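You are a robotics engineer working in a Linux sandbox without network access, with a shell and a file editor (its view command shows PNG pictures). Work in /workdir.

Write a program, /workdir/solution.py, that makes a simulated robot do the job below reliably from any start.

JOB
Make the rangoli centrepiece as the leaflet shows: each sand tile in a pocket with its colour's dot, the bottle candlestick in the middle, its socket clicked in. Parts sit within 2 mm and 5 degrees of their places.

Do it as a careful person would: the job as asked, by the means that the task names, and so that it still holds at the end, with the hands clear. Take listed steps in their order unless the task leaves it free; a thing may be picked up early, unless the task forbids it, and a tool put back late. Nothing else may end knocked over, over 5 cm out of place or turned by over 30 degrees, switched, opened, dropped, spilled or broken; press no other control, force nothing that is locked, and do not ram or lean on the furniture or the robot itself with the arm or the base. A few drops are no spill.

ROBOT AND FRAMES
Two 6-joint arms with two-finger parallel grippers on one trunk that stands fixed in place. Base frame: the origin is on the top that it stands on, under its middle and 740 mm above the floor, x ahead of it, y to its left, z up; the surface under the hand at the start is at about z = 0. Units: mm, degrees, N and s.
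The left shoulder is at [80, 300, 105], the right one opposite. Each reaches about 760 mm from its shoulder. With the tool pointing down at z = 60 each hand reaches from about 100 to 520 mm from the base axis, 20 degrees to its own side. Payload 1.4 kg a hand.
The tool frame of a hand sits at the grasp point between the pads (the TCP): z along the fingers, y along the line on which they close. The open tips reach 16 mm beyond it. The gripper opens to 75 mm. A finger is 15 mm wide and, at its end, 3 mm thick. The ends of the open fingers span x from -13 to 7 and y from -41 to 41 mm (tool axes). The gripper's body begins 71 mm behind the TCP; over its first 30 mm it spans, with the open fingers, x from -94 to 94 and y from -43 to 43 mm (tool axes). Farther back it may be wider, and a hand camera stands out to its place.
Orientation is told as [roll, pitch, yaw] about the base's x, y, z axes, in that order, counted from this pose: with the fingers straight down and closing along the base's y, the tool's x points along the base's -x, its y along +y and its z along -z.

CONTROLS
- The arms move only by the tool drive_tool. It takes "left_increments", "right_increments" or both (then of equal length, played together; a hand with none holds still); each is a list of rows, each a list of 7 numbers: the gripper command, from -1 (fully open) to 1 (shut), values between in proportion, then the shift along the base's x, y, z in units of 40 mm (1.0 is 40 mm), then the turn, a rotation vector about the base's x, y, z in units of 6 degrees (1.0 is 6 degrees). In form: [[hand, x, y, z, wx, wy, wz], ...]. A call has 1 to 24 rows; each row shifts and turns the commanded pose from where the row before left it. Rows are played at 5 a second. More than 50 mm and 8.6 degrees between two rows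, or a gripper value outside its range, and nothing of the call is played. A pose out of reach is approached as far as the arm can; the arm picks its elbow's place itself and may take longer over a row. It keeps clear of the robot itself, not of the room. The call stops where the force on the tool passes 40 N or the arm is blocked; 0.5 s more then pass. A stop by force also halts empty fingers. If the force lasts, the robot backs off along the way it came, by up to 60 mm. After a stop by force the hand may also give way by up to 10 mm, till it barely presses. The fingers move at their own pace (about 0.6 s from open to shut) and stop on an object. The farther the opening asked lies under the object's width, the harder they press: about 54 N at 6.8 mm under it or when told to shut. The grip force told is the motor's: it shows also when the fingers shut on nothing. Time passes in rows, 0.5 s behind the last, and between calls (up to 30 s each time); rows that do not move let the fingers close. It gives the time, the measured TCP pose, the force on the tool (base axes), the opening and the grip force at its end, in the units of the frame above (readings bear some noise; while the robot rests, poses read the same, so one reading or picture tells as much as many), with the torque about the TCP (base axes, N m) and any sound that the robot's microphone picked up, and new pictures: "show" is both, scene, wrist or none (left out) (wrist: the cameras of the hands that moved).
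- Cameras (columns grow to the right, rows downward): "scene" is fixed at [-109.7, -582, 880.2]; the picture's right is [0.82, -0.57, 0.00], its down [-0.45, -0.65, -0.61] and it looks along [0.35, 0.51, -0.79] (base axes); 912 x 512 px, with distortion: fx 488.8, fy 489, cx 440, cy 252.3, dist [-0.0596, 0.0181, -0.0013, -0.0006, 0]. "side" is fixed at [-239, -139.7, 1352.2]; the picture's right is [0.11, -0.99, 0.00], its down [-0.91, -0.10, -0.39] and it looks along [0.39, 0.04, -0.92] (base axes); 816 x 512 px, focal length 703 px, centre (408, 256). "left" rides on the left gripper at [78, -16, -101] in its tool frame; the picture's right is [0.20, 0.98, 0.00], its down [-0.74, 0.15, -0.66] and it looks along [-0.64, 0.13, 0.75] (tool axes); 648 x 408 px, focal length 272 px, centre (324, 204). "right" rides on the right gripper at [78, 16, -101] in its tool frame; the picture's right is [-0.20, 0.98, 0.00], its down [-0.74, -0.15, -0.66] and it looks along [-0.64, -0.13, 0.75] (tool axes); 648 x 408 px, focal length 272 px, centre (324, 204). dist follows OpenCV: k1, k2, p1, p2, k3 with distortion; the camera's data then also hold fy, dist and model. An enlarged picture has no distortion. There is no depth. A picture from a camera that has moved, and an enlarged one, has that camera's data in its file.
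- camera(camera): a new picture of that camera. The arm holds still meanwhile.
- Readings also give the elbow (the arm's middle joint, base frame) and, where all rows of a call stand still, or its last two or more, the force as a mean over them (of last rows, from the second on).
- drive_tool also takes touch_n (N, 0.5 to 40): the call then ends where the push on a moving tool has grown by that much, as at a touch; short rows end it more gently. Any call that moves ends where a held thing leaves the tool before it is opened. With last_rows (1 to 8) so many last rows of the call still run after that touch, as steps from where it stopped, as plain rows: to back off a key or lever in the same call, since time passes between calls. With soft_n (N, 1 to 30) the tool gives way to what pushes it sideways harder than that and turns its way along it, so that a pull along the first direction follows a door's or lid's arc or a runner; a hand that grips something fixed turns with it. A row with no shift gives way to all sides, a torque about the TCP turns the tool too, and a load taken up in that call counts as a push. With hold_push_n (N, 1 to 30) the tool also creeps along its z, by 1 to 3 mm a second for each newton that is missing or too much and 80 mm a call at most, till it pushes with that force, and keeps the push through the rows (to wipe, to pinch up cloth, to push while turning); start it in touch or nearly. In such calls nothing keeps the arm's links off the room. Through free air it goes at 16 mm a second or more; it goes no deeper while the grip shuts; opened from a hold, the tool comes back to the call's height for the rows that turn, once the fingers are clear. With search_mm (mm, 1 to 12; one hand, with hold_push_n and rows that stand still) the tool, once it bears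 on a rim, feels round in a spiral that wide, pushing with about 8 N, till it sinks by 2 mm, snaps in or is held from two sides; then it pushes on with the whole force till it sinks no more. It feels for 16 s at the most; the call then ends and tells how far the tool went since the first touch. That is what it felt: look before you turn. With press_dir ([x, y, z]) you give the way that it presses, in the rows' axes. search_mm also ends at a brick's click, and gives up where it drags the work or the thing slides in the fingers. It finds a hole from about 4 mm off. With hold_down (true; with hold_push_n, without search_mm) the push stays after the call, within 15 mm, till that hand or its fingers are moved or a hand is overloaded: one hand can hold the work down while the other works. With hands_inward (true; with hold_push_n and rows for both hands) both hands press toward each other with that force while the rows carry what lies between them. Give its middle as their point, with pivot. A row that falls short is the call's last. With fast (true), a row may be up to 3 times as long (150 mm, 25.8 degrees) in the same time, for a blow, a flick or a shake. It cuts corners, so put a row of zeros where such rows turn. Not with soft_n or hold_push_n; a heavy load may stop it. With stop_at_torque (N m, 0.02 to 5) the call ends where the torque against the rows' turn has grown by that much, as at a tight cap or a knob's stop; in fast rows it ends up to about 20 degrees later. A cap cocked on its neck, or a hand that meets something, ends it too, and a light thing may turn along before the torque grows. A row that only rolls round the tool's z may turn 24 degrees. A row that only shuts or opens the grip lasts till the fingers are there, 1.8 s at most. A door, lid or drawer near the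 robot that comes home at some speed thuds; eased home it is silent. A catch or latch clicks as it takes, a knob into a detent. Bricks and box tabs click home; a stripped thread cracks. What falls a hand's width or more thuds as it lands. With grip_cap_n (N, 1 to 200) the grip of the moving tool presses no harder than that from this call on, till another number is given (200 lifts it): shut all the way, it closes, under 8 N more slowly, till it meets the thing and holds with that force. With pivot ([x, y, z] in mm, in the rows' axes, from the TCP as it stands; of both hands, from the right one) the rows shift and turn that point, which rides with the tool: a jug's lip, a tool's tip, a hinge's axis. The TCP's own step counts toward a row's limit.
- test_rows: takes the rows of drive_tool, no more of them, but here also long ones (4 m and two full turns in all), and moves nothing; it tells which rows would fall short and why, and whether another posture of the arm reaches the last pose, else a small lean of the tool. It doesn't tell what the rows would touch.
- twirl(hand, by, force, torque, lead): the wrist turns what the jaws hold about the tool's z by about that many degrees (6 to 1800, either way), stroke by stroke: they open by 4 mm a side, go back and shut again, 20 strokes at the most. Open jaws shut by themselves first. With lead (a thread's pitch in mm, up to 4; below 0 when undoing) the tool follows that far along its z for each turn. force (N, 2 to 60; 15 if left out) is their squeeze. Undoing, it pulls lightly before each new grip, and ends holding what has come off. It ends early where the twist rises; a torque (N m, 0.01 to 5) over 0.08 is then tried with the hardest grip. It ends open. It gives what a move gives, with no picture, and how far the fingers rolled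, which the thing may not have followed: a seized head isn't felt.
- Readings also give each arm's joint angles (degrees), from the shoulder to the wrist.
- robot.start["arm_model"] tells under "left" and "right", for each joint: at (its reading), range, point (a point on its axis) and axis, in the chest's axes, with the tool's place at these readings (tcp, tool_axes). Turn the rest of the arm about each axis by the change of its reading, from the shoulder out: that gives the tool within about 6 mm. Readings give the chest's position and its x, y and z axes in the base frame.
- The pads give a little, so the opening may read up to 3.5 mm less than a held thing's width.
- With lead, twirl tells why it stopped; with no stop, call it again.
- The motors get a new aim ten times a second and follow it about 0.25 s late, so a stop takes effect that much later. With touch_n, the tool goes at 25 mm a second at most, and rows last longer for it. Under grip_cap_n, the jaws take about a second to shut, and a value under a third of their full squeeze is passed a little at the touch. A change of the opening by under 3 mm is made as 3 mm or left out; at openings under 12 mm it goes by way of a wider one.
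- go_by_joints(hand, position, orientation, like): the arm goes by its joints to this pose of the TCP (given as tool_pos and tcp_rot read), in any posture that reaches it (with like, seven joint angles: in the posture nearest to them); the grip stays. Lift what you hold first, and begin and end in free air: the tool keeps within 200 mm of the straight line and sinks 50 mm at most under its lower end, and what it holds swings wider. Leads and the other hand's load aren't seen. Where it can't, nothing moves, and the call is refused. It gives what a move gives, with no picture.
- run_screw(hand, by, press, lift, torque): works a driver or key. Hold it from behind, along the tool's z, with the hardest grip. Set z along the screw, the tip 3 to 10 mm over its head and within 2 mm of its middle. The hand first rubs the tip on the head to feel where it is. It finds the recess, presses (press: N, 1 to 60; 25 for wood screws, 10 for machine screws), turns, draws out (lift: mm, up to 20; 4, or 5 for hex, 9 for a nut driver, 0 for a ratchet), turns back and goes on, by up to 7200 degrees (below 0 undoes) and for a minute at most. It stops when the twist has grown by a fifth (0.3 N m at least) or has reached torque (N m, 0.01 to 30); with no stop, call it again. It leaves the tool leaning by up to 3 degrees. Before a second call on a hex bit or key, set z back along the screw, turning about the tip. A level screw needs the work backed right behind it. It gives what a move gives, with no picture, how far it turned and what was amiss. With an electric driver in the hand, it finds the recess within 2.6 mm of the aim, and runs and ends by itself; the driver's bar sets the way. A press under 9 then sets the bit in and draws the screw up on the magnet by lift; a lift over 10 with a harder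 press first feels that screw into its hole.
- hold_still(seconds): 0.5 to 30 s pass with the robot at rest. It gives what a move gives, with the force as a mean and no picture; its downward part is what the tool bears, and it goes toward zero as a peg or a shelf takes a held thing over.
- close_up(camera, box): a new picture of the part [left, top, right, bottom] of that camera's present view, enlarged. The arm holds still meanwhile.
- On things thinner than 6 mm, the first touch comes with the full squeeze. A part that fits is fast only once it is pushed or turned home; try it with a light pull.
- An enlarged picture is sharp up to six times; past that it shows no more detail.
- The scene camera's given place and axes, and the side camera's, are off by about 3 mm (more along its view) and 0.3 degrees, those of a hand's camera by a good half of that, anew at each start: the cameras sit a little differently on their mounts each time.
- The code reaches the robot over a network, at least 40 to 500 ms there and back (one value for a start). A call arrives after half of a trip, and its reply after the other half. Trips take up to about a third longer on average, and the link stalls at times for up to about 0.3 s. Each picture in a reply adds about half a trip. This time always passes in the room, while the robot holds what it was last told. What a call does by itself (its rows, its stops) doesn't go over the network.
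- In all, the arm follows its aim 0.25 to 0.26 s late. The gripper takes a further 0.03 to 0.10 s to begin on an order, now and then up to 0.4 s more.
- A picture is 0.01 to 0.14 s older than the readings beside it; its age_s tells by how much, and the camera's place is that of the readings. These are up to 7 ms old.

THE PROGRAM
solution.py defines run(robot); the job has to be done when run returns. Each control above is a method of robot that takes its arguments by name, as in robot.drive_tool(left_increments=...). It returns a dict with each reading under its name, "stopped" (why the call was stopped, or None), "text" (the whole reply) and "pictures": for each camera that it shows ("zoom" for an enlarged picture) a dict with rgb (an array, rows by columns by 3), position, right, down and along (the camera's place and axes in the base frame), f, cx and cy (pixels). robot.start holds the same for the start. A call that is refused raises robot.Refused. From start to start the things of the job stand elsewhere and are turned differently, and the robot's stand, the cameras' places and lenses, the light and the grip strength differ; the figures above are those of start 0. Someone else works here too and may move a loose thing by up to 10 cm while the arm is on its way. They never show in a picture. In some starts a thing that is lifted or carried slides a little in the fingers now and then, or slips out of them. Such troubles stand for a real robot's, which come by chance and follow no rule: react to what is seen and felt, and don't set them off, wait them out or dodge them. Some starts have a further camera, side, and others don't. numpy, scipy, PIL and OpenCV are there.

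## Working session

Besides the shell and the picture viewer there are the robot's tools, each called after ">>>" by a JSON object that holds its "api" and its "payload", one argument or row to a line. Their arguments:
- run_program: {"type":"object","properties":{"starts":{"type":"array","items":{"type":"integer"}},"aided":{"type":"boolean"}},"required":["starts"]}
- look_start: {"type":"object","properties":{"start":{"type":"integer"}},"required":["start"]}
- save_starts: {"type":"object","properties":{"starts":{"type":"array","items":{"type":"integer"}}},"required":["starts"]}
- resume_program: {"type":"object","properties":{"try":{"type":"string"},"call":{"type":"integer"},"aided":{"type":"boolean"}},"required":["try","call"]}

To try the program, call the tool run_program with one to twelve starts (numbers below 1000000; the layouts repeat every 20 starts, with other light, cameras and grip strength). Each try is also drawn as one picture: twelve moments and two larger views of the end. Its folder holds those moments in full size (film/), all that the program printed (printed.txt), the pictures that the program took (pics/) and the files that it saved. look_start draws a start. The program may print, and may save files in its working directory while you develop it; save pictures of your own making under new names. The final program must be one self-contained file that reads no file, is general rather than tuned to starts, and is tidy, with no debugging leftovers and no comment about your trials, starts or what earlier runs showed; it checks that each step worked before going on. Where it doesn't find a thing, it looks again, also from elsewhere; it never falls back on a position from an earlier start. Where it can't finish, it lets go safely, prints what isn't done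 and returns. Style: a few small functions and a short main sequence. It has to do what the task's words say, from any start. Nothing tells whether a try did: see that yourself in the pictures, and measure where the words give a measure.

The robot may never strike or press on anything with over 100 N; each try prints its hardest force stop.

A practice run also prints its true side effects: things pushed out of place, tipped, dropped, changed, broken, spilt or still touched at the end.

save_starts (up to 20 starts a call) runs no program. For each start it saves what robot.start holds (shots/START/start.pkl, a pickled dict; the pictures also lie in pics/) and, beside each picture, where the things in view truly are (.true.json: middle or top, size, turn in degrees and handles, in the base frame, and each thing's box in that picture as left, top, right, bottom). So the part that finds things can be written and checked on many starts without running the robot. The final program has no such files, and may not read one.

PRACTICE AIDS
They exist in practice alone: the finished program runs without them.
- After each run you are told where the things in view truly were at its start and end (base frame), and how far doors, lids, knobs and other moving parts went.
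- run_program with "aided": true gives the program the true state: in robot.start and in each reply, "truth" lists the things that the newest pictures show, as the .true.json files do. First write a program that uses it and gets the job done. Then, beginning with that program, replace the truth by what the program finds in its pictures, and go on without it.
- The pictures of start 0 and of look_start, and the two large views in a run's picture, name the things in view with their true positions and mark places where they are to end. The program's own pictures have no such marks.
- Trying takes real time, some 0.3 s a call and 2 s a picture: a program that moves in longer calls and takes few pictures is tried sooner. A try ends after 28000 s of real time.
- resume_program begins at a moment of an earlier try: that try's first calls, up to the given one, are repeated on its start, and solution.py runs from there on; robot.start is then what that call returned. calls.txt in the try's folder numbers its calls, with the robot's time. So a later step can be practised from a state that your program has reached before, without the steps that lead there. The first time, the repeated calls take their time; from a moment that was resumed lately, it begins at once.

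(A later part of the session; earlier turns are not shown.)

```bash
cd /workdir/dev; cat p1_geom.py p2_vis.py p3_parts.py
```

```text
"""Build the rangoli centrepiece: tiles into their pockets, then the bottle candlestick.

The slate's printed dots calibrate both arms and their hand cameras. Every part is found by colour,
measured by its edges before the grasp and again in the fingers, and checked once it is let go.
Units are mm, degrees and N; poses are 4 x 4 matrices.
"""
from contextlib import suppress
from functools import cache, cached_property
from itertools import product
from types import SimpleNamespace

import cv2
import numpy as np
from numpy.linalg import inv, norm
from scipy.optimize import least_squares
from scipy.spatial import ConvexHull, cKDTree

cv2.setNumThreads(1)
RNG = np.random.default_rng(1)


class Trouble(Exception):
    """A step did not work."""


# ---------------------------------------------------------------- poses

def sin(angle):
    return np.sin(np.radians(angle))


def cos(angle):
    return np.cos(np.radians(angle))


def bearing(x, y):
    return np.degrees(np.arctan2(y, x))


def pose(x=0, y=0, z=0, rx=0, ry=0, rz=0):
    """A shift and a rotation vector."""
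    T = np.eye(4)
    T[:3, :3] = cv2.Rodrigues(np.radians([rx, ry, rz], dtype=float))[0]
    T[:3, 3] = x, y, z
    return T


def between(A, B):
    """The shift and the rotation vector from A to B, in the axes that both are given in."""
    R = B[:3, :3] @ A[:3, :3].T
    axis = np.array([R[2, 1] - R[1, 2], R[0, 2] - R[2, 0], R[1, 0] - R[0, 1]]) / 2
    return np.r_[B[:3, 3] - A[:3, 3], axis * bearing((np.trace(R) - 1) / 2, norm(axis)) / (norm(axis) + 1e-12)]


def moved(T, step):
    """T shifted and turned about its own origin; undoes between()."""
    out = pose(0, 0, 0, *step[3:]) @ T
    out[:3, 3] = T[:3, 3] + step[:3]
    return out


def apply(T, points):
    return np.asarray(points, float) @ T[:3, :3].T + T[:3, 3]


def heading(T):
    return bearing(T[0, 0], T[1, 0])


def tilt(T):
    return bearing(T[2, 2], norm(T[:2, 2]))


# ---------------------------------------------------------------- the arms

SIDE = {"left": -1, "right": 1}
UPPER_ARM, FOREARM, FOREARM_BEND, WRIST, WRIST_TO_TCP = 264.05, 252.25, 13.77, 74.0, np.array([44.0, 0, 166.3])
JOINT_LOW, JOINT_HIGH = np.array([-145, -86, 24, -87.5, -86, -117]), np.array([145, 116, 173, 87.5, 86, 117])
FINGERS_DOWN = pose(ry=180)
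# Mean and spread of an arm's errors: base place and tilt, joint zeros, sag, camera mount, play of the first joint.
ERROR_MEAN = np.array([0] * 11 + [0.45, 0.9, 1.1, 1.5] + [0] * 6 + [0.11])
ERROR_SPREAD = np.array([5] * 3 + [1] * 2 + [2] * 6 + [0.3, 0.5, 0.4, 0.8] + [2] * 3 + [0.2] * 3 + [0.05])


def arm_base(hand):
    return np.array([60, -300 * SIDE[hand], 105])


def links(hand, q):
    """Poses of the elbow, the wrist and the tool for six joint angles."""
    elbow = pose(*arm_base(hand), rz=q[0]) @ pose(20, ry=q[1]) @ pose(z=UPPER_ARM, ry=q[2] - FOREARM_BEND)
    wrist = elbow @ pose(z=FOREARM, ry=q[3] + FOREARM_BEND)
    return elbow, wrist, wrist @ pose(z=WRIST, rx=q[4]) @ pose(rz=q[5]) @ pose(*WRIST_TO_TCP)


def joints(hand, T):
    """Joint angles for a tool pose; out of reach they break the elbow's limit."""
    x, y, z = apply(T, -WRIST_TO_TCP) - arm_base(hand)
    swing = bearing(x, y)
    R = pose(rz=-swing) @ T
    pitch = bearing(R[2, 2], R[0, 2]) % 360
    out, up = np.hypot(x, y) - 20 - WRIST * sin(pitch), z - WRIST * cos(pitch)
    fold = (out ** 2 + up ** 2 - UPPER_ARM ** 2 - FOREARM ** 2) / (2 * UPPER_ARM * FOREARM)
    fold = np.degrees(np.arccos(np.clip(fold, -1, 1))) if fold < 0.98 else -30
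    shoulder = bearing(up, out) - bearing(UPPER_ARM + FOREARM * cos(fold), FOREARM * sin(fold))
    elbow = fold + FOREARM_BEND
    return np.array([swing, shoulder, elbow, pitch - shoulder - elbow,
                     -np.degrees(np.arcsin(R[1, 2])), bearing(R[1, 1], R[1, 0])])


def leeway(q):
    """Degrees left to the nearest joint limit."""
    return min((q - JOINT_LOW).min(), (JOINT_HIGH - q).min())


def balls(hand, q):
    """Balls (x, y, z, radius) that cover an arm: eight up to the elbow, five on the forearm, three on the hand."""
    base, (elbow, wrist, tool) = pose(*arm_base(hand), rz=q[0]), links(hand, q)
    middles = [apply(base, [(0, 0, -60), (0, 0, 0)]), np.linspace(apply(base, [20, 0, 0]), elbow[:3, 3], 7)[:-1],
               np.linspace(elbow[:3, 3], wrist[:3, 3], 5), apply(wrist, [-80, 0, WRIST]),
               apply(tool, [(-37, 0, -51), (78, 17 * SIDE[hand], -120)])]
    return np.c_[np.vstack(middles), [52] * 2 + [36] * 6 + [58] * 5 + [48, 76, 30]]


def gap(some, others):
    return (norm(some[:, None, :3] - others[:, :3], axis=2) - some[:, 3:] - others[:, 3]).min()


def true_tool(hand, errors, q, play=0):
    """Where the tool really is when the motors read q."""
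    elbow = UPPER_ARM * sin(q[1])
    forearm = FOREARM * sin(q[1] + q[2] - FOREARM_BEND)
    grip = (WRIST + 56 * cos(q[4])) * sin(q[1:4].sum()) + 9 * cos(q[5]) * cos(q[1:4].sum())
    load = np.array([(3.5 * elbow + 2.2 * forearm + grip) / 1000, (2.2 * forearm + grip) / 1000, grip / 200,
                     0.28 * sin(q[4]) * cos(q[1:4].sum())])
    T = links(hand, q + errors[5:11] + np.r_[errors[21] * play, errors[11:15] * load, 0])[2]
    return pose(*arm_base(hand)) @ pose(*errors[:5]) @ pose(*-arm_base(hand)) @ T


# ---------------------------------------------------------------- pictures

# Greenness, warmth and brightness, each from and to, with the table's green as the standard.
COLOURS = {"green": (0.14, 0.5, -0.2, 0.25, 60, 999), "white": (-0.13, 0.12, -0.12, 0.2, 165, 999),
           "cream": (-0.1, 0.24, 0.13, 0.52, 110, 999), "red": (-1.1, -0.42, 0.45, 1, 55, 999),
           "blue": (-1, -0.1, -1, -0.4, 25, 999), "yellow": (0.25, 1, 0.45, 1, 115, 999),
           "orange": (-0.42, 0.15, 0.35, 1, 70, 999), "brass": (-0.3, 0.55, 0.45, 1, 30, 225),
           "wood": (-0.05, 0.1, 0.42, 0.72, 80, 999), "shade": (-0.05, 0.05, 0, 0.35, 90, 999)}


def bits_of(names):
    return sum(1 << k for k, colour in enumerate(COLOURS) if colour in names.split())


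class View:
    """A hand camera's picture; its pose follows the arm's calibration."""

    def __init__(self, arm, picture):
        self.arm, self.rgb, self.width, self.play = arm, picture["rgb"], arm.width, arm.play
        self.f, self.centre = picture["f"], np.array([picture["cx"], picture["cy"]]) - 0.5
        self.q = joints(arm.hand, camera_pose(picture) @ inv(arm.mount))
        self.update()

    def update(self):
        self.tool = true_tool(self.arm.hand, self.arm.errors, self.q, self.play)
        self.T = self.tool @ self.arm.mount @ pose(*self.arm.errors[15:21])

    @cached_property
    def colours(self):
        return colour_bits(balanced(self))

    def mask(self, colours):
        return (self.colours & bits_of(colours) > 0).astype(np.uint8)

    def pixels(self, points):
        P = apply(inv(self.T), points)
        return P[..., :2] / np.maximum(P[..., 2:], 1) * self.f + self.centre

    def scale(self, points):
        """Pixels per mm at these points."""
        return self.f / np.maximum(apply(inv(self.T), points)[..., 2], 1)

    def ground(self, pixels, z):
        ray = np.insert((pixels - self.centre) / self.f, 2, 1, axis=-1) @ self.T[:3, :3].T
        return self.T[:3, 3] + ray * (z - self.T[2, 3]) / np.minimum(ray[..., 2:], -0.05)

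    def contains(self, pixels, border=0):
        return ((pixels >= border) & (pixels <= np.array(self.rgb.shape[1::-1]) - 1 - border)).all(-1)


def camera_pose(picture):
    T = np.eye(4)
    T[:3] = np.transpose([picture[key] for key in ("right", "down", "along", "position")])
    return T


def sample(image, pixels):
    flat = np.clip(pixels, -9, 9999).reshape(len(pixels), -1, 2).astype(np.float32)
    return cv2.remap(image, flat, None, cv2.INTER_LINEAR).reshape(pixels.shape[:-1] + image.shape[2:])


# ---------------------------------------------------------------- the slate (its frame is on its top face)

SLATE_TOP, SLATE_RADIUS, POCKET_DEPTH = 20, 124, 6
DOTS = np.array([(r * cos(a + turn), r * sin(a + turn), z, size) for turn in range(0, 360, 60) for r, a, z, size in [
    (74, 0, -6.1, 6.5), (95, 30, -6.1, 6.5), (40, 30, 0, 1.5), (48, 30, 0, 2.1), (58, 30, 0, 2.9), (113, 0, 0, 3.4),
    (115, 8, 0, 2.5), (115, -8, 0, 2.5), (117, 15, 0, 1.7), (117, -15, 0, 1.7)]])


def bright_dots(view):
    """Middle and radius, in pixels, of each small bright ellipse."""
    grey = cv2.GaussianBlur(view.rgb.max(2).astype(np.float32), (0, 0), 0.6)
    grey -= cv2.morphologyEx(grey, cv2.MORPH_OPEN, np.ones((int(view.f / 7),) * 2, np.uint8))
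    found = []
    for level in (45, 85):
        _, labels, boxes, _ = cv2.connectedComponentsWithStats((grey > level).astype(np.uint8), connectivity=4)
        for label, (x, y, w, h, area) in enumerate(boxes):
            if 3 < area and w * h < 2.5 * area and max(w, h) < view.f / 6 and view.contains(
                    np.array([[x, y], [x + w, y + h]]), 2).all():
                crop = np.s_[y - 1:y + h + 1, x - 1:x + w + 1]
                own = (labels[crop] == label).astype(np.uint8)
                weight = np.clip((grey[crop] / np.percentile(grey[crop][own > 0], 80) - 0.25) / 0.55, 0, 1)
                m = cv2.moments((weight * cv2.dilate(own, None)).astype(np.float32))
                dot = x - 1 + m["m10"] / m["m00"], y - 1 + m["m01"] / m["m00"], np.sqrt(m["m00"] / np.pi)
                is_ellipse = m["m00"] ** 2 > 10.5 * np.sqrt(max(m["mu20"] * m["mu02"] - m["mu11"] ** 2, 0))
                if is_ellipse and all(np.hypot(dot[0] - u, dot[1] - v) > 2 for u, v, _ in found):
                    found.append(dot)
    return np.reshape(found, (-1, 3))


def dot_radius(view, points, size):
    """Pixels that a level dot's radius comes to."""
    ray = view.T[:3, 3] - points
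    return size * view.scale(points) ** 1.5 * np.sqrt(np.abs(ray[:, 2]) / view.f)


def slate_guesses(view, dots):
    """Likely slate poses, by a vote of the dots."""
    points = view.ground(dots[:, :2], SLATE_TOP)
    size = dots[:, 2] / dot_radius(view, points, 1)
    i, j = np.nonzero((np.abs(np.log(size[:, None] / DOTS[:, 3])) < 0.4) & (norm(points, axis=1) < 800)[:, None])
    votes = []
    for turn, scale in product(range(0, 60, 2) if len(i) else (), (0.9, 1, 1.1)):
        middles = points[i, :2] - scale * apply(pose(rz=turn), DOTS[j, :3])[:, :2]
        count = cKDTree(middles).query_ball_point(middles, 4, return_length=True)
        votes.append((count.max(), *middles[count.argmax()], turn, scale))
    eye = view.T[:3, 3]
    return [pose(*eye + ([x, y, SLATE_TOP] - eye) / scale, rz=turn) for _, x, y, turn, scale in sorted(votes)[:-5:-1]]


def match_slate(views, dots, S, reaches):
    """Refine the slate's pose on ever nearer dots; gives the number of dots matched and the pose."""
    start = S
    for reach in reaches:
        pairs = []
        for view, seen in zip(views, dots):
            points = apply(S, DOTS[:, :3])
            miss, k = cKDTree(seen[:, :2]).query(view.pixels(points))
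            ratio = seen[k, 2] / (dot_radius(view, points, DOTS[:, 3]) + 0.3)
            good = (miss < reach * view.scale(points) + 0.4) & (ratio > 0.6) & (ratio < 1.5)
            pairs.append((view, DOTS[good, :3], seen[k[good], :2]))
        count = sum(len(model) for _, model, _ in pairs)
        if count < 6:
            return 0, start
        S = moved(start, least_squares(lambda x: np.concatenate(
            [(view.pixels(apply(moved(start, x), model)) - seen).ravel() for view, model, seen in pairs]
            + [x * 0.03]), between(start, S), loss="cauchy", f_scale=0.3 * max(1, reach), xtol=1e-3).x)
    return count, S


def see_slate(views, expected=None):
    """The slate's pose as these pictures (all from one place) show it, or None."""
    dots = [np.vstack([bright_dots(view), [-99, -99, 1]]) for view in views]
    count, S = (0, None) if expected is None else match_slate(views, dots, expected, (3, 2, 1, 0.5, 0.4))
    if count < 12:
        fits = [match_slate(views, dots, guess, (5, 4, 3, 2, 1, 0.5)) for guess in slate_guesses(views[0], dots[0])]
        count, S = max([(count + 2, S)] * (count > 0) + [fit for fit in fits if fit[0] > 13] + [(0, None)],
                       key=lambda fit: fit[0])
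    if count < 10 or tilt(S) > 12:
        return None
    return S if expected is None else S @ pose(rz=60 * round((heading(expected) - heading(S)) / 60))


def calibrate(arms, sightings, S):
    """Fit the arms' errors and the slate's place to the sightings (view, slate in camera); gives the slate's pose."""
    def misfit(x):
        for arm, errors in zip(arms, x[3:].reshape(len(arms), -1)):
            arm.errors = ERROR_MEAN + ERROR_SPREAD * errors
        slate, out = pose(x[0], x[1], SLATE_TOP, rz=x[2]), [x[3:]]
        for view, seen in sightings:
            view.update()
            out.append(between(slate, view.T @ seen) / [0.5, 0.5, 0.5, 0.12, 0.12, 0.12] * 200 / max(200, seen[2, 3]))
        return np.concatenate(out)

    x = np.r_[S[:2, 3], heading(S), np.ravel([(arm.errors - ERROR_MEAN) / ERROR_SPREAD for arm in arms])]
    x = least_squares(misfit, x, max_nfev=8, ftol=1e-2, method="trf", x_scale="jac").x
    x = least_squares(misfit, x, loss="soft_l1", f_scale=2, max_nfev=8, ftol=1e-2, x_scale="jac").x
    residues = np.abs(misfit(x))
    log('cal', len(sightings), F(residues[:len(x) - 3].max(), 1), F(np.sort(residues[len(x) - 3:].reshape(-1, 6).max(1))[-4:], 1))
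    if residues[:len(x) - 3].max() > 4.5 or (residues[len(x) - 3:].reshape(-1, 6).max(1) > 8).sum() > 2:
        raise Trouble("the slate has not stood still")
    return pose(x[0], x[1], SLATE_TOP, rz=x[2])



# ---------------------------------------------------------------- shapes

class Shape:
    """An outline swept along a profile of (scale, height, colour from there on), from the foot up the outside."""

    def __init__(self, outline, profile):
        colours = np.array([step[2] for step in profile[:-1]])
        self.outline, self.bits = np.array(outline, float), np.array([bits_of(names) for names in colours])
        scale, z = np.array([step[:2] for step in profile], float).T
        V = self.corners = np.array([np.insert(self.outline * s, 2, h, axis=1) for s, h in zip(scale, z)])
        W = self.next = np.roll(V, -1, axis=1)
        self.normals = np.cross(W[1:] - V[:-1], V[1:] - W[:-1])
        self.triangles = np.concatenate([np.stack(t, 2).reshape(-1, 3, 3) for t in (
            (V[:-1], W[:-1], W[1:]), (V[:-1], W[1:], V[1:]))])
        bend, named = np.diff(bearing(np.diff(scale), np.diff(z))), colours != ""
        self.drawn = (cos(bend) < 0.8) | (colours[1:] != colours[:-1]) & named[1:] & named[:-1]
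        self.height, self.skin = z.max(), np.vstack([V, (V + W) / 2])[:, ::1 + len(outline) // 12].reshape(-1, 3)

    def facing(self, T, eye):
        return ((apply(inv(T), eye) - self.corners[:-1]) * self.normals).sum(2) > 0

    def patch(self, T, eye, colours):
        """Corners of the faces of these colours that face the eye."""
        faces = self.facing(T, eye) & (self.bits & bits_of(colours) > 0)[:, None]
        return apply(T, np.vstack([V[rings][faces] for V in (self.corners, self.next) for rings in np.s_[:-1, 1:]]))

    def edges(self, T, eye):
        """Points along the creases and outlines that face the eye, their directions, and the colours to each side."""
        V, W, front = apply(T, self.corners), apply(T, self.next), self.facing(T, eye)
        around = (front[1:] != front[:-1]) | (front[1:] & self.drawn[:, None])
        upward = front != np.roll(front, 1, axis=1)
        a, b = np.vstack([V[1:-1][around], V[:-1][upward]]), np.vstack([W[1:-1][around], V[1:][upward]])
        counts = np.round(norm(b - a, axis=1) / 1.5).astype(int)
        share = np.concatenate([(np.arange(n) + 0.5) / max(n, 1) for n in counts])
        a, along = np.repeat(a, counts, 0), np.repeat(b - a, counts, 0)
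        bits = self.bits[:, None] * front
        sides = np.vstack([np.dstack([bits[:-1], bits[1:]])[around], np.dstack([bits, np.roll(bits, 1, 1)])[upward]])
        return a + share[:, None] * along, along / norm(along, axis=1, keepdims=True), np.repeat(sides, counts, 0)


def prism(outline, height):
    return Shape(outline, [(0, 0, ""), (1, 0, ""), (1, height, ""), (0, height, "")])


CIRCLE = [(cos(a), sin(a)) for a in range(0, 360, 10)]
PETAL = [(-27.7, 0), (-8, -12), (6, -15), (17, -11.3), (27.9, 0), (17, 11.3), (6, 15), (-8, 12)]
DIAMOND = [(-19.8, 0), (0, -12), (19.8, 0), (0, 12)]
TILES = {"yellow petal": PETAL, "red petal": PETAL, "white diamond": DIAMOND, "blue diamond": DIAMOND}
SHAPES = {kind: Shape(outline, [(0, 0, ""), (0.9, 0, "foot"), (1, 1.5, "wood"), (1, 9, kind.replace("white", "white shade")),
                                (1, 18, kind.replace("white", "white shade")), (0, 18, "")]) for kind, outline in TILES.items()}
PROFILES = {
    "bottle": [(0, 0, ""), (23, 0, ""), (26.3, 4, "glass"), (26.9, 12, "blue"), (26.9, 30, "band"), (26.9, 36, "red"),
               (26.9, 58, "band"), (26.9, 64, "yellow brass"), (26.9, 86, "brass orange"), (24, 99, "brass orange"), (19.7, 105.5, ""),
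               (14.3, 110.5, ""), (12.8, 115, "glass"), (13.2, 122, "blue"), (13, 136, "glass"), (12.1, 137.5, ""),
               (13.5, 144, ""), (12.6, 150, ""), (9.5, 150, ""), (9.5, 125, "")],
    "ring": [(16.6, 0, ""), (21, 0, ""), (23.2, 1.5, "orange"), (23.2, 10.3, "wood"), (21.4, 12.1, "orange"),
             (16.9, 12.1, "wood"), (15.5, 10.7, ""), (15.5, 0.8, ""), (16.6, 0, ""), (21, 0, "")],
    "socket": [(0, 0, ""), (7.5, 0, ""), (8.7, 3, ""), (8.7, 12, ""), (17, 12, "brass"), (17, 16, "brass"),
               (13, 16, "brass"), (13, 36.8, "brass"), (11.7, 38, "brass"), (10.4, 36.8, ""), (10.4, 18, ""), (0, 18, "")],
    "dish": [(15, 0, ""), (25.5, 0, ""), (28, 2, ""), (28, 11, "white"), (26.3, 11, "white"), (26.3, 3, "white"),
             (13.4, 3, ""), (13.4, 1, ""), (15, 0, ""), (25.5, 0, "")],
    "candle": [(0, 0, ""), (8.8, 0, ""), (10, 1.7, ""), (10, 12, "cream white wood"), (10, 74.6, "cream white"), (0, 74.6, "")]}
SHAPES.update({name: Shape(CIRCLE, profile) for name, profile in PROFILES.items()})


def hand_blocks(hand, width):
    """The hand as blocks, each between two rectangles (x from, x to, y from, y to, z) in the tool's axes."""
    levels = [(-5, 3, 16), (-18, 7, 0), (-48, 19, -32), (-88, 32, -50)]
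    fingers = [[(x, 7, side * width / 2, side * (width / 2 + thick), z) for x, thick, z in pair]
               for side in (-1, 1) for pair in zip(levels, levels[1:])]
    half, y = max(48, width / 2 + 32), 16 * SIDE[hand]
    boxes = [(-94, 7, -half, half, -57, -85), (-94, -15, -30, 30, -85, -170), (62, 94, y - 22, y + 22, -86, -135)]
    return fingers + [[(*box[:4], z) for z in box[4:]] for box in boxes]


def block_points(block, across, along):
    return np.array([(x, y, z) for x0, x1, y0, y1, z in np.linspace(*block, 2 + (block[0][4] - block[1][4]) // along)
                     for x in np.linspace(x0, x1, 2 + int((x1 - x0) / across))
                     for y in np.linspace(y0, y1, 2 + int(abs(y1 - y0) / across))])


@cache
def hand_points(hand, width):
    return np.vstack([block_points(block, 14, 4 if k < 6 else 14) for k, block in enumerate(hand_blocks(hand, width))])


@cache
def finger_triangles(hand, width):
    blocks = [block_points(block, 999, 999) for block in hand_blocks(hand, width)[:7]]
    return np.concatenate([corners[ConvexHull(corners).simplices] for corners in blocks])


def triangles_of(solids):
    """Each solid is a shape and its pose."""
    return np.concatenate([apply(T, shape.triangles) for shape, T in solids])


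def hidden(points, eye, triangles):
    """Which points the triangles hide from the eye."""
    triangles = (triangles - eye)[np.abs(np.linalg.det(triangles - eye)) > 1]
    a, b, c = ((points - eye).astype(np.float32) @ m.T for m in inv(triangles).astype(np.float32).transpose(2, 0, 1))
    return ((a > 0) & (b > 0) & (c > 0) & (a + b + c > 1 + 1 / norm(points - eye, axis=1, keepdims=True))).any(1)


def in_sight(view, points, solids):
    """Which points are in the picture and hidden neither by the solids nor by the camera's own fingers."""
    fingers = apply(view.tool, finger_triangles(view.arm.hand, round(view.width - 0.5)))
    clear = view.contains(view.pixels(points), 4)
    if clear.any():
        clear[clear] = ~hidden(points[clear], view.T[:3, 3], np.vstack([fingers, triangles_of(solids)]))
    return clear


# ---------------------------------------------------------------- measuring a part by its edges

def edge_clues(view, shape, T, reach, others):
    """For each visible edge point: how a step of the pose moves it, and where (mm) and how clearly edges cross it."""
    points, along, sides = shape.edges(T, view.T[:3, 3])
    keep = in_sight(view, points, [(shape, T), *others])
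    if keep.sum() < 3:
        return np.zeros((0, 6)), np.zeros((0, 4)), np.zeros((0, 4)), np.zeros((0, 1))
    points, along, sides = points[keep], along[keep], sides[keep].T[..., None]
    pixels, scale = view.pixels(points), view.scale(points)[:, None]
    along = view.pixels(points + along) - pixels
    across = along[:, ::-1] * [1, -1] / (norm(along, axis=1, keepdims=True) + 1e-9)
    own = apply(inv(T), points)
    slopes = np.transpose([((view.pixels(apply(moved(T, step), own)) - pixels) * across).sum(1)
                           for step in np.eye(6) / 10]) * 10 / scale
    grain = max(0.12, 0.6 / scale.mean())
    offsets = np.arange(-reach - 4 * grain, reach + 4 * grain, grain)
    image = cv2.medianBlur(view.rgb, int(1.4 * scale.mean()) | 1).astype(np.float32)
    image = cv2.GaussianBlur(image, (0, 0), grain * scale.mean())
    strip = sum(sample(image, (pixels + k * along)[:, None] + (across * scale)[:, None] * offsets[:, None])
                for k in np.linspace(-1.2, 1.2, 7)) / 7
    contrast = norm(strip[:, 2:] - strip[:, :-2], axis=2) / np.sqrt(strip[:, 1:-1].mean(2) + 20)
    left, mid, right = contrast[:, :-2], contrast[:, 1:-1], contrast[:, 2:]
    places = offsets[2:-2] + grain * np.clip((right - left) / (4 * mid - 2 * left - 2 * right + 1e-9), -0.5, 0.5)
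    strength = np.where((mid >= left) & (mid > right), np.minimum(mid, 4) ** 2, 0)
    strength *= mid / (cv2.dilate(mid, np.ones((1, 7))) + 1e-9)
    colours = colour_bits(strip * view.arm.gain, 0.12)
    fitting = ((sides == 0) | (sides & [colours[:, :-4], colours[:, 4:]] > 0)).all(0) & (strength > 0)
    strength *= np.where(fitting | ~fitting.any(1, keepdims=True), 1, 0.05)
    best = np.argsort(-strength + np.abs(places) / 10, axis=1)[:, :4]
    return slopes, np.take_along_axis(places, best, 1), np.take_along_axis(strength, best, 1), grain + 0 * scale


def fit_edges(views, shape, T, spread, reach=3, others=()):
    """The pose that fits the edges best, mostly within spread of T, and the share of its edges that were found."""
    start, stiffness = T, 1 / np.square(spread)
    for reach, tries in ((reach, 60), (1.5, 12), (1.2, 1)):
        slopes, places, strength, grain = map(np.concatenate, zip(
            *[edge_clues(view, shape, T, reach, others) for view in views]))
        if len(slopes) < 12:
            return start, 0
        steps = np.random.default_rng(0).normal(size=(tries, 6)) * np.minimum(spread, reach / 2) * np.linspace(
            0, 2, tries)[:, None]
        for blur in np.geomspace(reach / 4, 0.12, 10):
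            variance, strain = blur ** 2 + grain ** 2, 4 + (steps - between(T, start)) ** 2 @ stiffness
            weight = strength * np.exp(-0.5 * (places - (steps @ slopes.T)[..., None]) ** 2 / variance)
            support, pull = weight.sum(2), stiffness * 10 / strain[:, None] * len(slopes) / 20
            weight /= (support[..., None] + 1) * variance
            H = slopes.T * weight.sum(2)[:, None] @ slopes + pull[:, None] * np.eye(6)
            g = (weight * places).sum(2) @ slopes + pull * between(T, start)
            steps = np.linalg.solve(H, g[..., None])[..., 0]
        best = np.argmax(20 * np.log1p(support).mean(1) - 5 * np.log(strain))
        T = moved(T, steps[best])
    return T, (support[best] > 0.7).mean()
```

```bash
cd /workdir/dev; cat p4_find.py p5_arm.py p6_plan.py
```

```text
# ---------------------------------------------------------------- finding parts by their colours

TABLE_GREEN = np.array([160, 185, 157])
# The colours whose blobs give a part away, the big parts first.
KEYS = [("bottle", "red"), ("bottle", "red yellow brass"), ("dish", "white"), ("ring", "orange"),
        *[(kind, kind.split()[0]) for kind in TILES], ("candle", "cream white"), ("socket", "brass")]


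def tints(rgb):
    r, g, b = np.moveaxis(rgb, -1, 0)
    brightness = np.maximum(np.maximum(r, g), b) + 1
    return (2 * g - r - b) / brightness, (r - b) / brightness, brightness


def colour_bits(rgb, slack=0):
    """For each pixel, one bit for each colour that it may have."""
    green, warm, bright = tints(rgb.astype(np.float32))
    return sum(((green > a - slack) & (green < b + slack) & (warm > c - slack) & (warm < d + slack)
                & (bright > e * (1 - 4 * slack)) & (bright < f * (1 + slack))).astype(np.uint16) << k
               for k, (a, b, c, d, e, f) in enumerate(COLOURS.values()))


def balanced(view):
    """The picture with the table's green brought to the standard."""
    rgb = cv2.GaussianBlur(view.rgb.astype(np.float32), (0, 0), 0.7)
    green, warm, bright = tints(rgb)
    table = (green > 0.15) & (warm < 0.35) & (warm < green) & (bright > 90)
    if table.sum() > 1000:
        view.arm.gain = TABLE_GREEN / np.median(rgb[table], axis=0)
    return rgb * view.arm.gain


def outline_of(pixels):
    """The convex outline of the pixels, its area and its middle."""
    hull = cv2.convexHull(np.float32(pixels))
    m = cv2.moments(hull)
    return hull, m["m00"], np.array([m["m10"], m["m01"]]) / (m["m00"] + 1e-9)


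def blobs(view, colours):
    mask = cv2.morphologyEx(view.mask(colours), cv2.MORPH_CLOSE, np.ones((5, 5) if " " in colours else (1, 1)))
    contours = cv2.findContours(cv2.morphologyEx(mask, cv2.MORPH_OPEN, np.ones((3, 3))), cv2.RETR_EXTERNAL,
                                cv2.CHAIN_APPROX_SIMPLE)[0]
    return [outline_of(np.vstack([c[:, 0] + nudge for nudge in product((-0.4, 0.4), repeat=2)])) for c in contours]


def lay_on_blob(view, kind, colours, T, blob):
    """Slide a part, resting as T, under a blob; gives how well their outlines agree and the pose."""
    hull, area, middle = blob
    T, shape = T.copy(), SHAPES[kind]
    height = T[2, 3] + T[2, 2] * shape.height / 2
    T[:2, 3] = view.ground(middle, height)[:2] - T[:2, 2] * shape.height / 2
    for _ in range(3):
        points = shape.patch(T, view.T[:3, 3], colours)
        model, size, centre = outline_of(view.pixels(points)) if len(points) else (None, 0, None)
        if not 0.4 < size / area < 2.5:
            return 0, T
        T[:3, 3] += view.ground(middle, height) - view.ground(centre, height)
    shared = cv2.intersectConvexConvex(hull, model + np.float32(middle - centre))[0]
    return shared / (area + size - shared), T


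def rest_poses(kind):
    return [pose(rz=turn) for turn in range(0, {"petal": 360, "diamond": 180}.get(kind.split()[-1], 1), 12)]


def colour_share(view, kind, T, others=()):
    """The share of the part's coloured faces that show their colour, or None where too little of it is in sight."""
    shape, eye = SHAPES[kind], view.T[:3, 3]
    telling = shape.bits & ~bits_of("wood shade")
    faces = shape.facing(T, eye) & (telling > 0)[:, None]
    points = apply(T, (shape.corners[:-1] + shape.corners[1:] + shape.next[:-1] + shape.next[1:])[faces] / 4)
    weight = np.abs(((eye - points) * (shape.normals[faces] @ T[:3, :3].T)).sum(1))
    clear = in_sight(view, points, [(shape, T), *others])
    if weight[clear].sum() <= 0.5 * weight.sum():
        return None
    x, y = view.pixels(points[clear]).round().astype(int).T
    return np.average(view.colours[y, x] & telling[faces.nonzero()[0]][clear] > 0, weights=weight[clear])


def sightings_of(view, kind, colours, floor):
    """Where the blobs of these colours may be such a part, each with a score up to 1."""
    for blob in blobs(view, colours):
        place = view.ground(blob[2], SHAPES[kind].height / 3)
        if 80 < blob[1] / view.scale(place) ** 2 < 7000 and floor(place) is not None:
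            fits = [lay_on_blob(view, kind, colours, pose(z=floor(place)) @ rest, blob) for rest in rest_poses(kind)]
            agreement, T = max(fits, key=lambda fit: fit[0])
            score = np.sqrt(agreement * (colour_share(view, kind, T) or 0)) if agreement > 0.55 else 0
            if score > 0.62:
                yield SimpleNamespace(kind=kind, T=T, score=score, view=view, spot=blob[2], place=None)


def explains(part, sight):
    """Whether what was sighted is just this part again."""
    corners = apply(part.T, SHAPES[part.kind].skin)
    inside = cv2.pointPolygonTest(outline_of(sight.view.pixels(corners))[0], tuple(sight.spot), True)
    return inside > -2 or norm((middle_of(part) - middle_of(sight))[:2]) < 22


def confirm(sight, views, others):
    """Refine a sighted part's pose; gives how well all pictures that should show it bear it out, up to 1."""
    shape, shares = SHAPES[sight.kind], {view: colour_share(view, sight.kind, sight.T, others) for view in views}
    shown = sorted((view for view in views if shares[view] is not None), key=lambda view: -shares[view])
    if not shown:
        return 0
    sight.T = fit_edges(shown[:3], shape, sight.T, [4, 4, 0.1, 0.05, 0.05, 4], 3 + shape.height / 25, others)[0]
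    better = shown[:(len(shown) * 2 + 2) // 3]
    detail = sum(view.scale(sight.T[:3, 3]) for view in better)
    return np.mean([colour_share(view, sight.kind, sight.T, others) or 0 for view in better]) * min(1, detail) ** 0.5


def middle_of(part):
    return apply(part.T, [0, 0, SHAPES[part.kind].height / 2])


# ---------------------------------------------------------------- a map of heights over the table

CELL, MAP_CORNER, MAP_SIZE = 2, np.array([-200, -800]), np.array([480, 800])
MAP_POINTS = np.insert(np.moveaxis(np.indices(MAP_SIZE), 0, -1) * CELL + MAP_CORNER, 2, 0, axis=-1).astype(np.float32)
# Length and width of each tray, and its holder rings. The tall side with the label is the far one.
TRAYS = [(296, 259, []), (237, 220, [(-1.5, 3), (62.5, -56)])]
TRAY_FLOOR, TRAY_RIM, TRAY_WALL = 6, 12, 42


def cells(points):
    return tuple(np.clip(((points[..., :2] - MAP_CORNER) / CELL + 0.5).astype(int), 0, MAP_SIZE - 1).T)


def height_map(solids):
    """The height of the solids over each cell; what they overhang counts as filled."""
    slices = [apply(T, np.vstack(rings)) for shape, T in solids for rings in zip(shape.corners, shape.corners[1:])]
    heights = np.zeros(MAP_SIZE, np.float32)
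    for points in sorted(slices, key=lambda points: points[:, 2].max()):
        outline = cv2.convexHull(np.column_stack(cells(points)[::-1]).astype(np.int32))
        cv2.fillConvexPoly(heights, outline, float(points[:, 2].max()))
    return heights


def disc(size):
    return cv2.getStructuringElement(cv2.MORPH_ELLIPSE, (size, size))


def convex(mask):
    """The cells within the convex outline of these."""
    filled = np.zeros(MAP_SIZE, np.uint8)
    return cv2.fillConvexPoly(filled, cv2.convexHull(cv2.findNonZero(mask)), 1) if mask.any() else filled


def circle(x, y, radius):
    return np.array(CIRCLE) * radius + [x, y]


def rectangle(x0, x1, y0, y1):
    return [(x0, y0), (x1, y0), (x1, y1), (x0, y1)]


def ever_seen(views, colour):
    """The cells where some picture shows this colour on the table."""
    seen = np.zeros(MAP_SIZE, np.uint8)
    for view in views:
        seen |= sample(cv2.erode(view.mask(colour), None), view.pixels(MAP_POINTS))
    return seen


def find_tray(green, length, width):
    """The place of a rectangle of this size with the table's green round it; its far wall hides the green there."""
    best = []
    for turn in range(-35, 36):
        x, y, _ = np.moveaxis(apply(pose(rz=-turn), MAP_POINTS[:221, :221] - MAP_POINTS[110, 110]), -1, 0)
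        outside = np.maximum(np.abs(x) - length / 2, np.abs(y) - width / 2) - 1.5
        fit = cv2.filter2D(green.astype(np.float32), -1, np.tanh(outside / 2) * (np.abs(outside) < 10) * (x < length / 2))
        best.append((fit.max(), *MAP_POINTS.reshape(-1, 3)[fit.argmax()], turn))
    return pose(*max(best)[1:4], rz=max(best)[4])


def furniture(green, views):
    """The trays and the robot's own feet, as solids."""
    solids = [(prism(circle(0, 0, 65), 600), pose())]
    for hand in SIDE:
        feet = prism(circle(0, 0, 52), 150), prism(rectangle(-40, 40, -105, 105), 12)
        solids += [(shape, pose(*arm_base(hand)[:2])) for shape in feet]
    for length, width, holders in TRAYS:
        x, y, T = length / 2, width / 2, find_tray(green, length, width)
        wall, middle = prism(rectangle(-2, 2, -y, y), TRAY_WALL), T @ pose(x - 2)
        near = sorted(views, key=lambda view: norm(view.T[:3, 3] - middle[:3, 3]))[:12]
        solids += [(prism(rectangle(-x, x, -y, y), TRAY_FLOOR), T),
                   (wall, fit_edges(near, wall, middle, [2, 1, 0.05, 0.02, 0.02, 0.5], 6)[0]),
                   (prism(rectangle(-2, 2, -y, y), TRAY_RIM), T @ pose(2 - x))]
        solids += [(prism(rectangle(-x, x, -2, 2), TRAY_RIM), T @ pose(0, side * (y - 2))) for side in (-1, 1)]
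        solids += [(prism(circle(0, 0, 15), 18), T @ pose(*at)) for at in holders]
    return solids


def leaflet_heights(views, bare):
    """The leaflet leans back from its lower edge, which is where white begins on cells never seen bare."""
    paper = ever_seen(views, "white") & ~bare & (np.abs(MAP_POINTS[..., 0] - 550) < 130)
    paper = convex(cv2.morphologyEx(paper, cv2.MORPH_OPEN, np.ones((15, 35))))
    return np.minimum(np.maximum.accumulate(paper).cumsum(0) * CELL * 2.1, 300)


class Room:
    """The heights, bare and with ever wider margins round them."""

    def __init__(self, heights):
        self.layers = [heights.astype(np.float32)]
        for size, rise in ((3, 0.5), (7, 6.5), (9, 8), (21, 12)):
            self.layers.append(cv2.dilate(self.layers[-1], disc(size)) + rise)

    def crowding(self, points):
        """How many of the points strike something, and a price for coming near."""
        at = cells(points)
        hits, *near = ((points[:, 2] < layer[at]).sum() for layer in self.layers)
        return hits, 25 * (near[0] > 0) + np.sqrt(near) @ [3, 1, 0.3, 0.03]


# ---------------------------------------------------------------- driving an arm

class Arm:
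    """One arm with its gripper and camera. Poses given to it are true ones; its readings are off by its errors."""

    def __init__(self, robot, hand):
        self.robot, self.hand, self.errors, self.gain = robot, hand, ERROR_MEAN.copy(), np.ones(3)
        self.opening, self.play, self.q, self.load, self.heard = 75, 0, None, None, ""
        self.note(robot.start)
        self.mount = inv(self.reading) @ camera_pose(robot.start["pictures"][hand])
        self.rest = np.array([-45 * SIDE[hand], -55, 115, 80, 0, 0])
        self.neighbour = balls(hand, self.rest) * [1, -1, 1, 1]
        self.walls, self.tried = (680, -650, 650), []

    def note(self, reply):
        roll, pitch, yaw = reply[self.hand + "_tcp_rot"]
        self.reading = pose(*reply[self.hand + "_tool_pos"], rz=yaw) @ pose(ry=pitch) @ pose(rx=roll) @ FINGERS_DOWN
        before, self.q = self.q, joints(self.hand, self.reading)
        if before is not None:
            self.play = np.clip(self.play - (self.q[0] - before[0]) / self.errors[21], -1, 1)
        self.reply, self.width, self.heard = reply, reply[self.hand + "_width"], self.heard + reply.get("heard", "")

    def tool_at(self, q):
        return true_tool(self.hand, self.errors, q, self.play)

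    @property
    def tool(self):
        return self.tool_at(self.q)

    def angles(self, T, rounds=3):
        """Motor angles that bring the tool to T."""
        q = joints(self.hand, T)
        for _ in range(rounds if leeway(q) > -8 else 0):
            q = joints(self.hand, links(self.hand, q)[2] @ inv(self.tool_at(q)) @ T)
        return q

    def body(self):
        """Points of the hand and of what it holds, in the tool's axes."""
        if self.load is None:
            return hand_points(self.hand, round(self.opening))
        return np.vstack([hand_points(self.hand, round(self.width)), apply(self.load.held, SHAPES[self.load.kind].skin)])

    def crowding(self, q, room, body):
        """As the room's, at these angles; the walls, the resting other arm and this arm's own links count too."""
        own, (far, right, left) = balls(self.hand, q), self.walls
        x, y, _, radius = own[8:].T
        clearance = min(gap(own[-2:], own[:8]) - 8, gap(own[8:], self.neighbour) - 20,
                        (np.min([far - x, y - right, left - y], 0) - radius).min())
        hits, price = room.crowding(apply(self.tool_at(q), body))
        return hits + max(0, -clearance), price

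    def drive(self, aims, rest=2):
        """Pass through these motor poses."""
        steps = [between(a, b) / [40, 40, 40, 6, 6, 6] for a, b in zip([self.reading] + aims, aims)]
        rows = [[1 - self.opening / 37.5, *map(float, step)] for step in steps + [np.zeros(6)] * rest]
        for first in range(0, len(rows), 24):
            self.note(self.robot.drive_tool(**{self.hand + "_increments": rows[first:first + 24]}))
            if self.reply["stopped"]:
                raise Trouble(f"the {self.hand} arm was stopped: {self.reply['stopped']}")

    def shift(self, step, pace=12):
        count = int(max(norm(step[:3]) / pace, norm(step[3:]) / 4)) + 1
        self.drive([moved(self.reading, np.array(step) * (k + 1) / count) for k in range(count)])

    def way_to(self, T):
        return between(self.reading, links(self.hand, self.angles(T))[2])

    def settle(self, T, within=1.0):
        """Go straight to T and take up what the soft joints leave over."""
        for attempt in range(6):
            step = self.way_to(T)
            if max(norm(step[:3]), norm(step[3:])) < within:
                return
            if attempt > 1 and norm(step[:3]) > 5:
                raise Trouble(f"the {self.hand} arm does not get to its place")
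            self.shift(step * (1 if attempt == 0 or norm(step[:3]) > 3 else 0.7))

    def swing(self, corners):
        """Go by the joints through these motor angles."""
        legs = [waypoints(self.hand, a, b, 28, 7.5) for a, b in zip([self.q] + corners, corners)]
        self.drive([links(self.hand, q)[2] for leg in legs for q in leg], rest=5)

    def grip(self, opening):
        self.opening = min(opening, 75)
        self.drive([])

    def look(self, points=None):
        """A picture, enlarged round the points if any are given."""
        if points is None:
            return View(self, self.robot.camera(camera=self.hand)["pictures"][self.hand])
        lens = self.robot.start["pictures"][self.hand]
        size = np.array(lens["rgb"].shape[1::-1])
        P = apply(inv(self.tool @ self.mount @ pose(*self.errors[15:21])), points)
        pixels = np.clip(P[:, :2] / np.maximum(P[:, 2:], 1) * lens["f"] + [lens["cx"], lens["cy"]], 0, size)
        half = size / 2 * np.clip(((np.ptp(pixels, axis=0) + 24) / size).max(), 0.2, 0.95)
        middle = np.clip((pixels.min(0) + pixels.max(0)) / 2, half, size - half)
        box = np.r_[middle - half, middle + half].tolist()
        return View(self, self.robot.close_up(camera=self.hand, box=box)["pictures"]["zoom"])


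def waypoints(hand, a, b, mm, degrees):
    """Joint angles from a to b, at most so far apart at the tool."""
    probes = [links(hand, q)[2] for q in np.linspace(a, b, 8)]
    steps = np.array([between(A, B) for A, B in zip(probes, probes[1:])]) * 7
    count = int(max(norm(steps[:, :3], axis=1).max() / mm, norm(steps[:, 3:], axis=1).max() / degrees)) + 1
    return np.linspace(a, b, count + 1)[1:]


def route(arm, goal, room):
    """Motor angles to pass on a short, clear way to the goal; the shoulder lifts the hand over what stands between."""
    body = arm.body()
    allowed = max(arm.crowding(q, room, body)[0] for q in (arm.q, goal))

    @cache
    def price(a, b):
        steps = waypoints(arm.hand, a, b, 10, 4)
        hits, near = np.transpose([arm.crowding(q, room, body) for q in steps])
        return len(steps) + 5 * near.sum() + 1000 * hits.sum() if hits.max() <= allowed else np.inf

    def exits(q, fold, scatter):
        folded = np.r_[q[0], (q + fold * (arm.rest - q))[1:]]
        ways = [folded - [0, lift, 0, 0, 0, 0] + RNG.normal(size=6) * scatter for lift in (0, 3, 6, 10, 16, 24, 34)]
        return [tuple(np.clip(way, JOINT_LOW + 1, JOINT_HIGH - 1)) for way in ways]

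    best, least = None, np.inf
    for fold, scatter in [(0, 0), (0.3, 0), (0.7, 0)] + [(0, 15)] * 12:
        for way in product([tuple(arm.q)], exits(arm.q, fold, scatter), exits(goal, fold, scatter), [tuple(goal)]):
            cost = price(*way[:2]) + price(*way[2:])
            if cost + len(waypoints(arm.hand, *way[1:3], 10, 4)) < least and cost + price(*way[1:3]) < least:
                best, least = way, cost + price(*way[1:3])
        if least < (3000 if scatter or fold > 0.5 else 1000):
            break
    if best is None:
        raise Trouble(f"there is no clear way for the {arm.hand} arm")
    return [np.array(q) for q in dict.fromkeys(best)][1:]


def viewpoint(arm, target, room):
    """Motor angles of some clear pose whose camera sees round the target, from near and from above if it can."""
    around = np.insert(circle(*target[:2], 12)[::4], 2, target[2], axis=1)

    def screened(eyes):
        return room.crowding(np.linspace(around, eyes, 60).reshape(-1, 3))[0]

    for far in np.linspace(0, 1, 8000) ** 0.7:
        sight = pose(*target, *RNG.normal(size=2) * (10 + 30 * far)) @ pose(rz=RNG.uniform(0, 360)) @ FINGERS_DOWN
        aside = pose(rx=-RNG.uniform(12, 25), ry=RNG.normal() * 12)
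        camera = sight @ pose(z=-RNG.uniform(190, 260 + 500 * far)) @ aside
        q = joints(arm.hand, camera @ inv(arm.mount))
        if (leeway(q) > 4 and arm.crowding(q, room, arm.body()) == (0, 0)
                and screened(camera[:3, 3]) <= screened(around + [0, 0, camera[2, 3] - target[2]]) + 30 * far ** 2):
            return q
    raise Trouble(f"the {arm.hand} camera cannot be brought to see there")


# ---------------------------------------------------------------- choosing how to move a part

STANDOFF, LIFT = pose(z=-35), 18


def grasps(width, height, depth=11.5, turns=(0,), centre=0, along=(0,), price=0, exact=True):
    """Tool poses in the part's axes; the pads meet the part at this height, so far beyond the TCP."""
    return [SimpleNamespace(width=width, opening=min(width + 14, 75), price=price + abs(pitch) / 20, exact=exact,
                            T=pose(centre, rz=turn) @ pose(x, 0, height + 3 * abs(sin(pitch)), ry=-pitch)
                            @ FINGERS_DOWN @ pose(-1, 0, -depth))
            for turn, x, pitch in product(turns, along, (-28, -20, -10, 0, 10, 20, 28, 35, 45))]


def rough_grasps(outline, centre, turns):
    """Grasps from any side, under which a tile turns in the fingers; they serve to fetch one out of a tight spot."""
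    widths = [2 * np.abs((np.array(outline) - [centre, 0]) @ [-sin(turn), cos(turn)]).max() for turn in turns]
    return [way for turn, width in zip(turns, widths)
            for way in grasps(width, 13, turns=(turn,), centre=centre, along=(-3, 3), price=10, exact=False)]


GRASPS = {"petal": grasps(30, 13, turns=(0, 180), centre=6) + grasps(30, 17.5, turns=(0, 180), centre=6, price=8)
          + grasps(55.6, 13, turns=(90, -90), price=8) + rough_grasps(PETAL, 3, range(0, 360, 8)),
          "diamond": grasps(24, 13, price=0.5) + grasps(20.6, 13, turns=(31, -31)) + grasps(39.6, 13, turns=(90,), price=4)
          + grasps(20.6, 13, turns=(31, -31), along=(-7, 7), price=4)
          + grasps(20.6, 17.5, turns=(31, -31), along=(-7, 0, 7), price=9) + rough_grasps(DIAMOND, 0, range(0, 180, 6)),
          "bottle": grasps(27, 134, 4), "ring": grasps(46, 7.5), "socket": grasps(26, 28, 10), "dish": grasps(56, 7.5),
          "candle": grasps(20, 55, 7)}
# The turns about its upright axis under which a part looks the same.
ALIKE = {"petal": [0], "diamond": [0, 180], **{kind: range(0, 360, 15) for kind in PROFILES}}


def form_of(kind):
    return kind.split()[-1]


def price_of(arm, way, T, room, then):
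    """How awkward a grasp is at a part's pose T, on the way there and after the shift that follows; inf if barred."""
    tool = T @ way.T
    if leeway(joints(arm.hand, tool)) < -2:
        return np.inf
    price = way.price + 10 * sum(norm(between(tool, tried)) < 12 for tried in arm.tried)
    for P in (tool, tool @ STANDOFF, then @ tool):
        q = arm.angles(P, 1)
        hits, near = arm.crowding(q, room, hand_points(arm.hand, round(way.opening))) if leeway(q) > 2 else (1, 0)
        if hits > 0:
            return np.inf
        price += near / 4 + 2 / leeway(q) + abs(q[5]) / 600
    return price


def holds(arm, kind, T, room, rise, among=None):
    """For each grasp that works on a part at T and above it: its least price, and the part's pose turned to suit."""
    ways, turned = GRASPS[form_of(kind)], [T @ pose(rz=turn) for turn in ALIKE[form_of(kind)]]
    best = {k: min(((price_of(arm, ways[k], U, room, pose(z=rise)), U) for U in turned), key=lambda hold: hold[0])
            for k in among or [k for k, way in enumerate(ways) if way.exact]}
    return {k: hold for k, hold in best.items() if hold[0] < np.inf}


def moves(arm, part, takes, place, sets):
    """The ways to bring a part to a place with one grasp."""
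    return [SimpleNamespace(price=takes[k][0] + sets[k][0], arm=arm, part=part, place=place, start=takes[k][1],
                            goal=sets[k][1], index=k, grasp=GRASPS[form_of(part.kind)][k]) for k in takes.keys() & sets.keys()]
```

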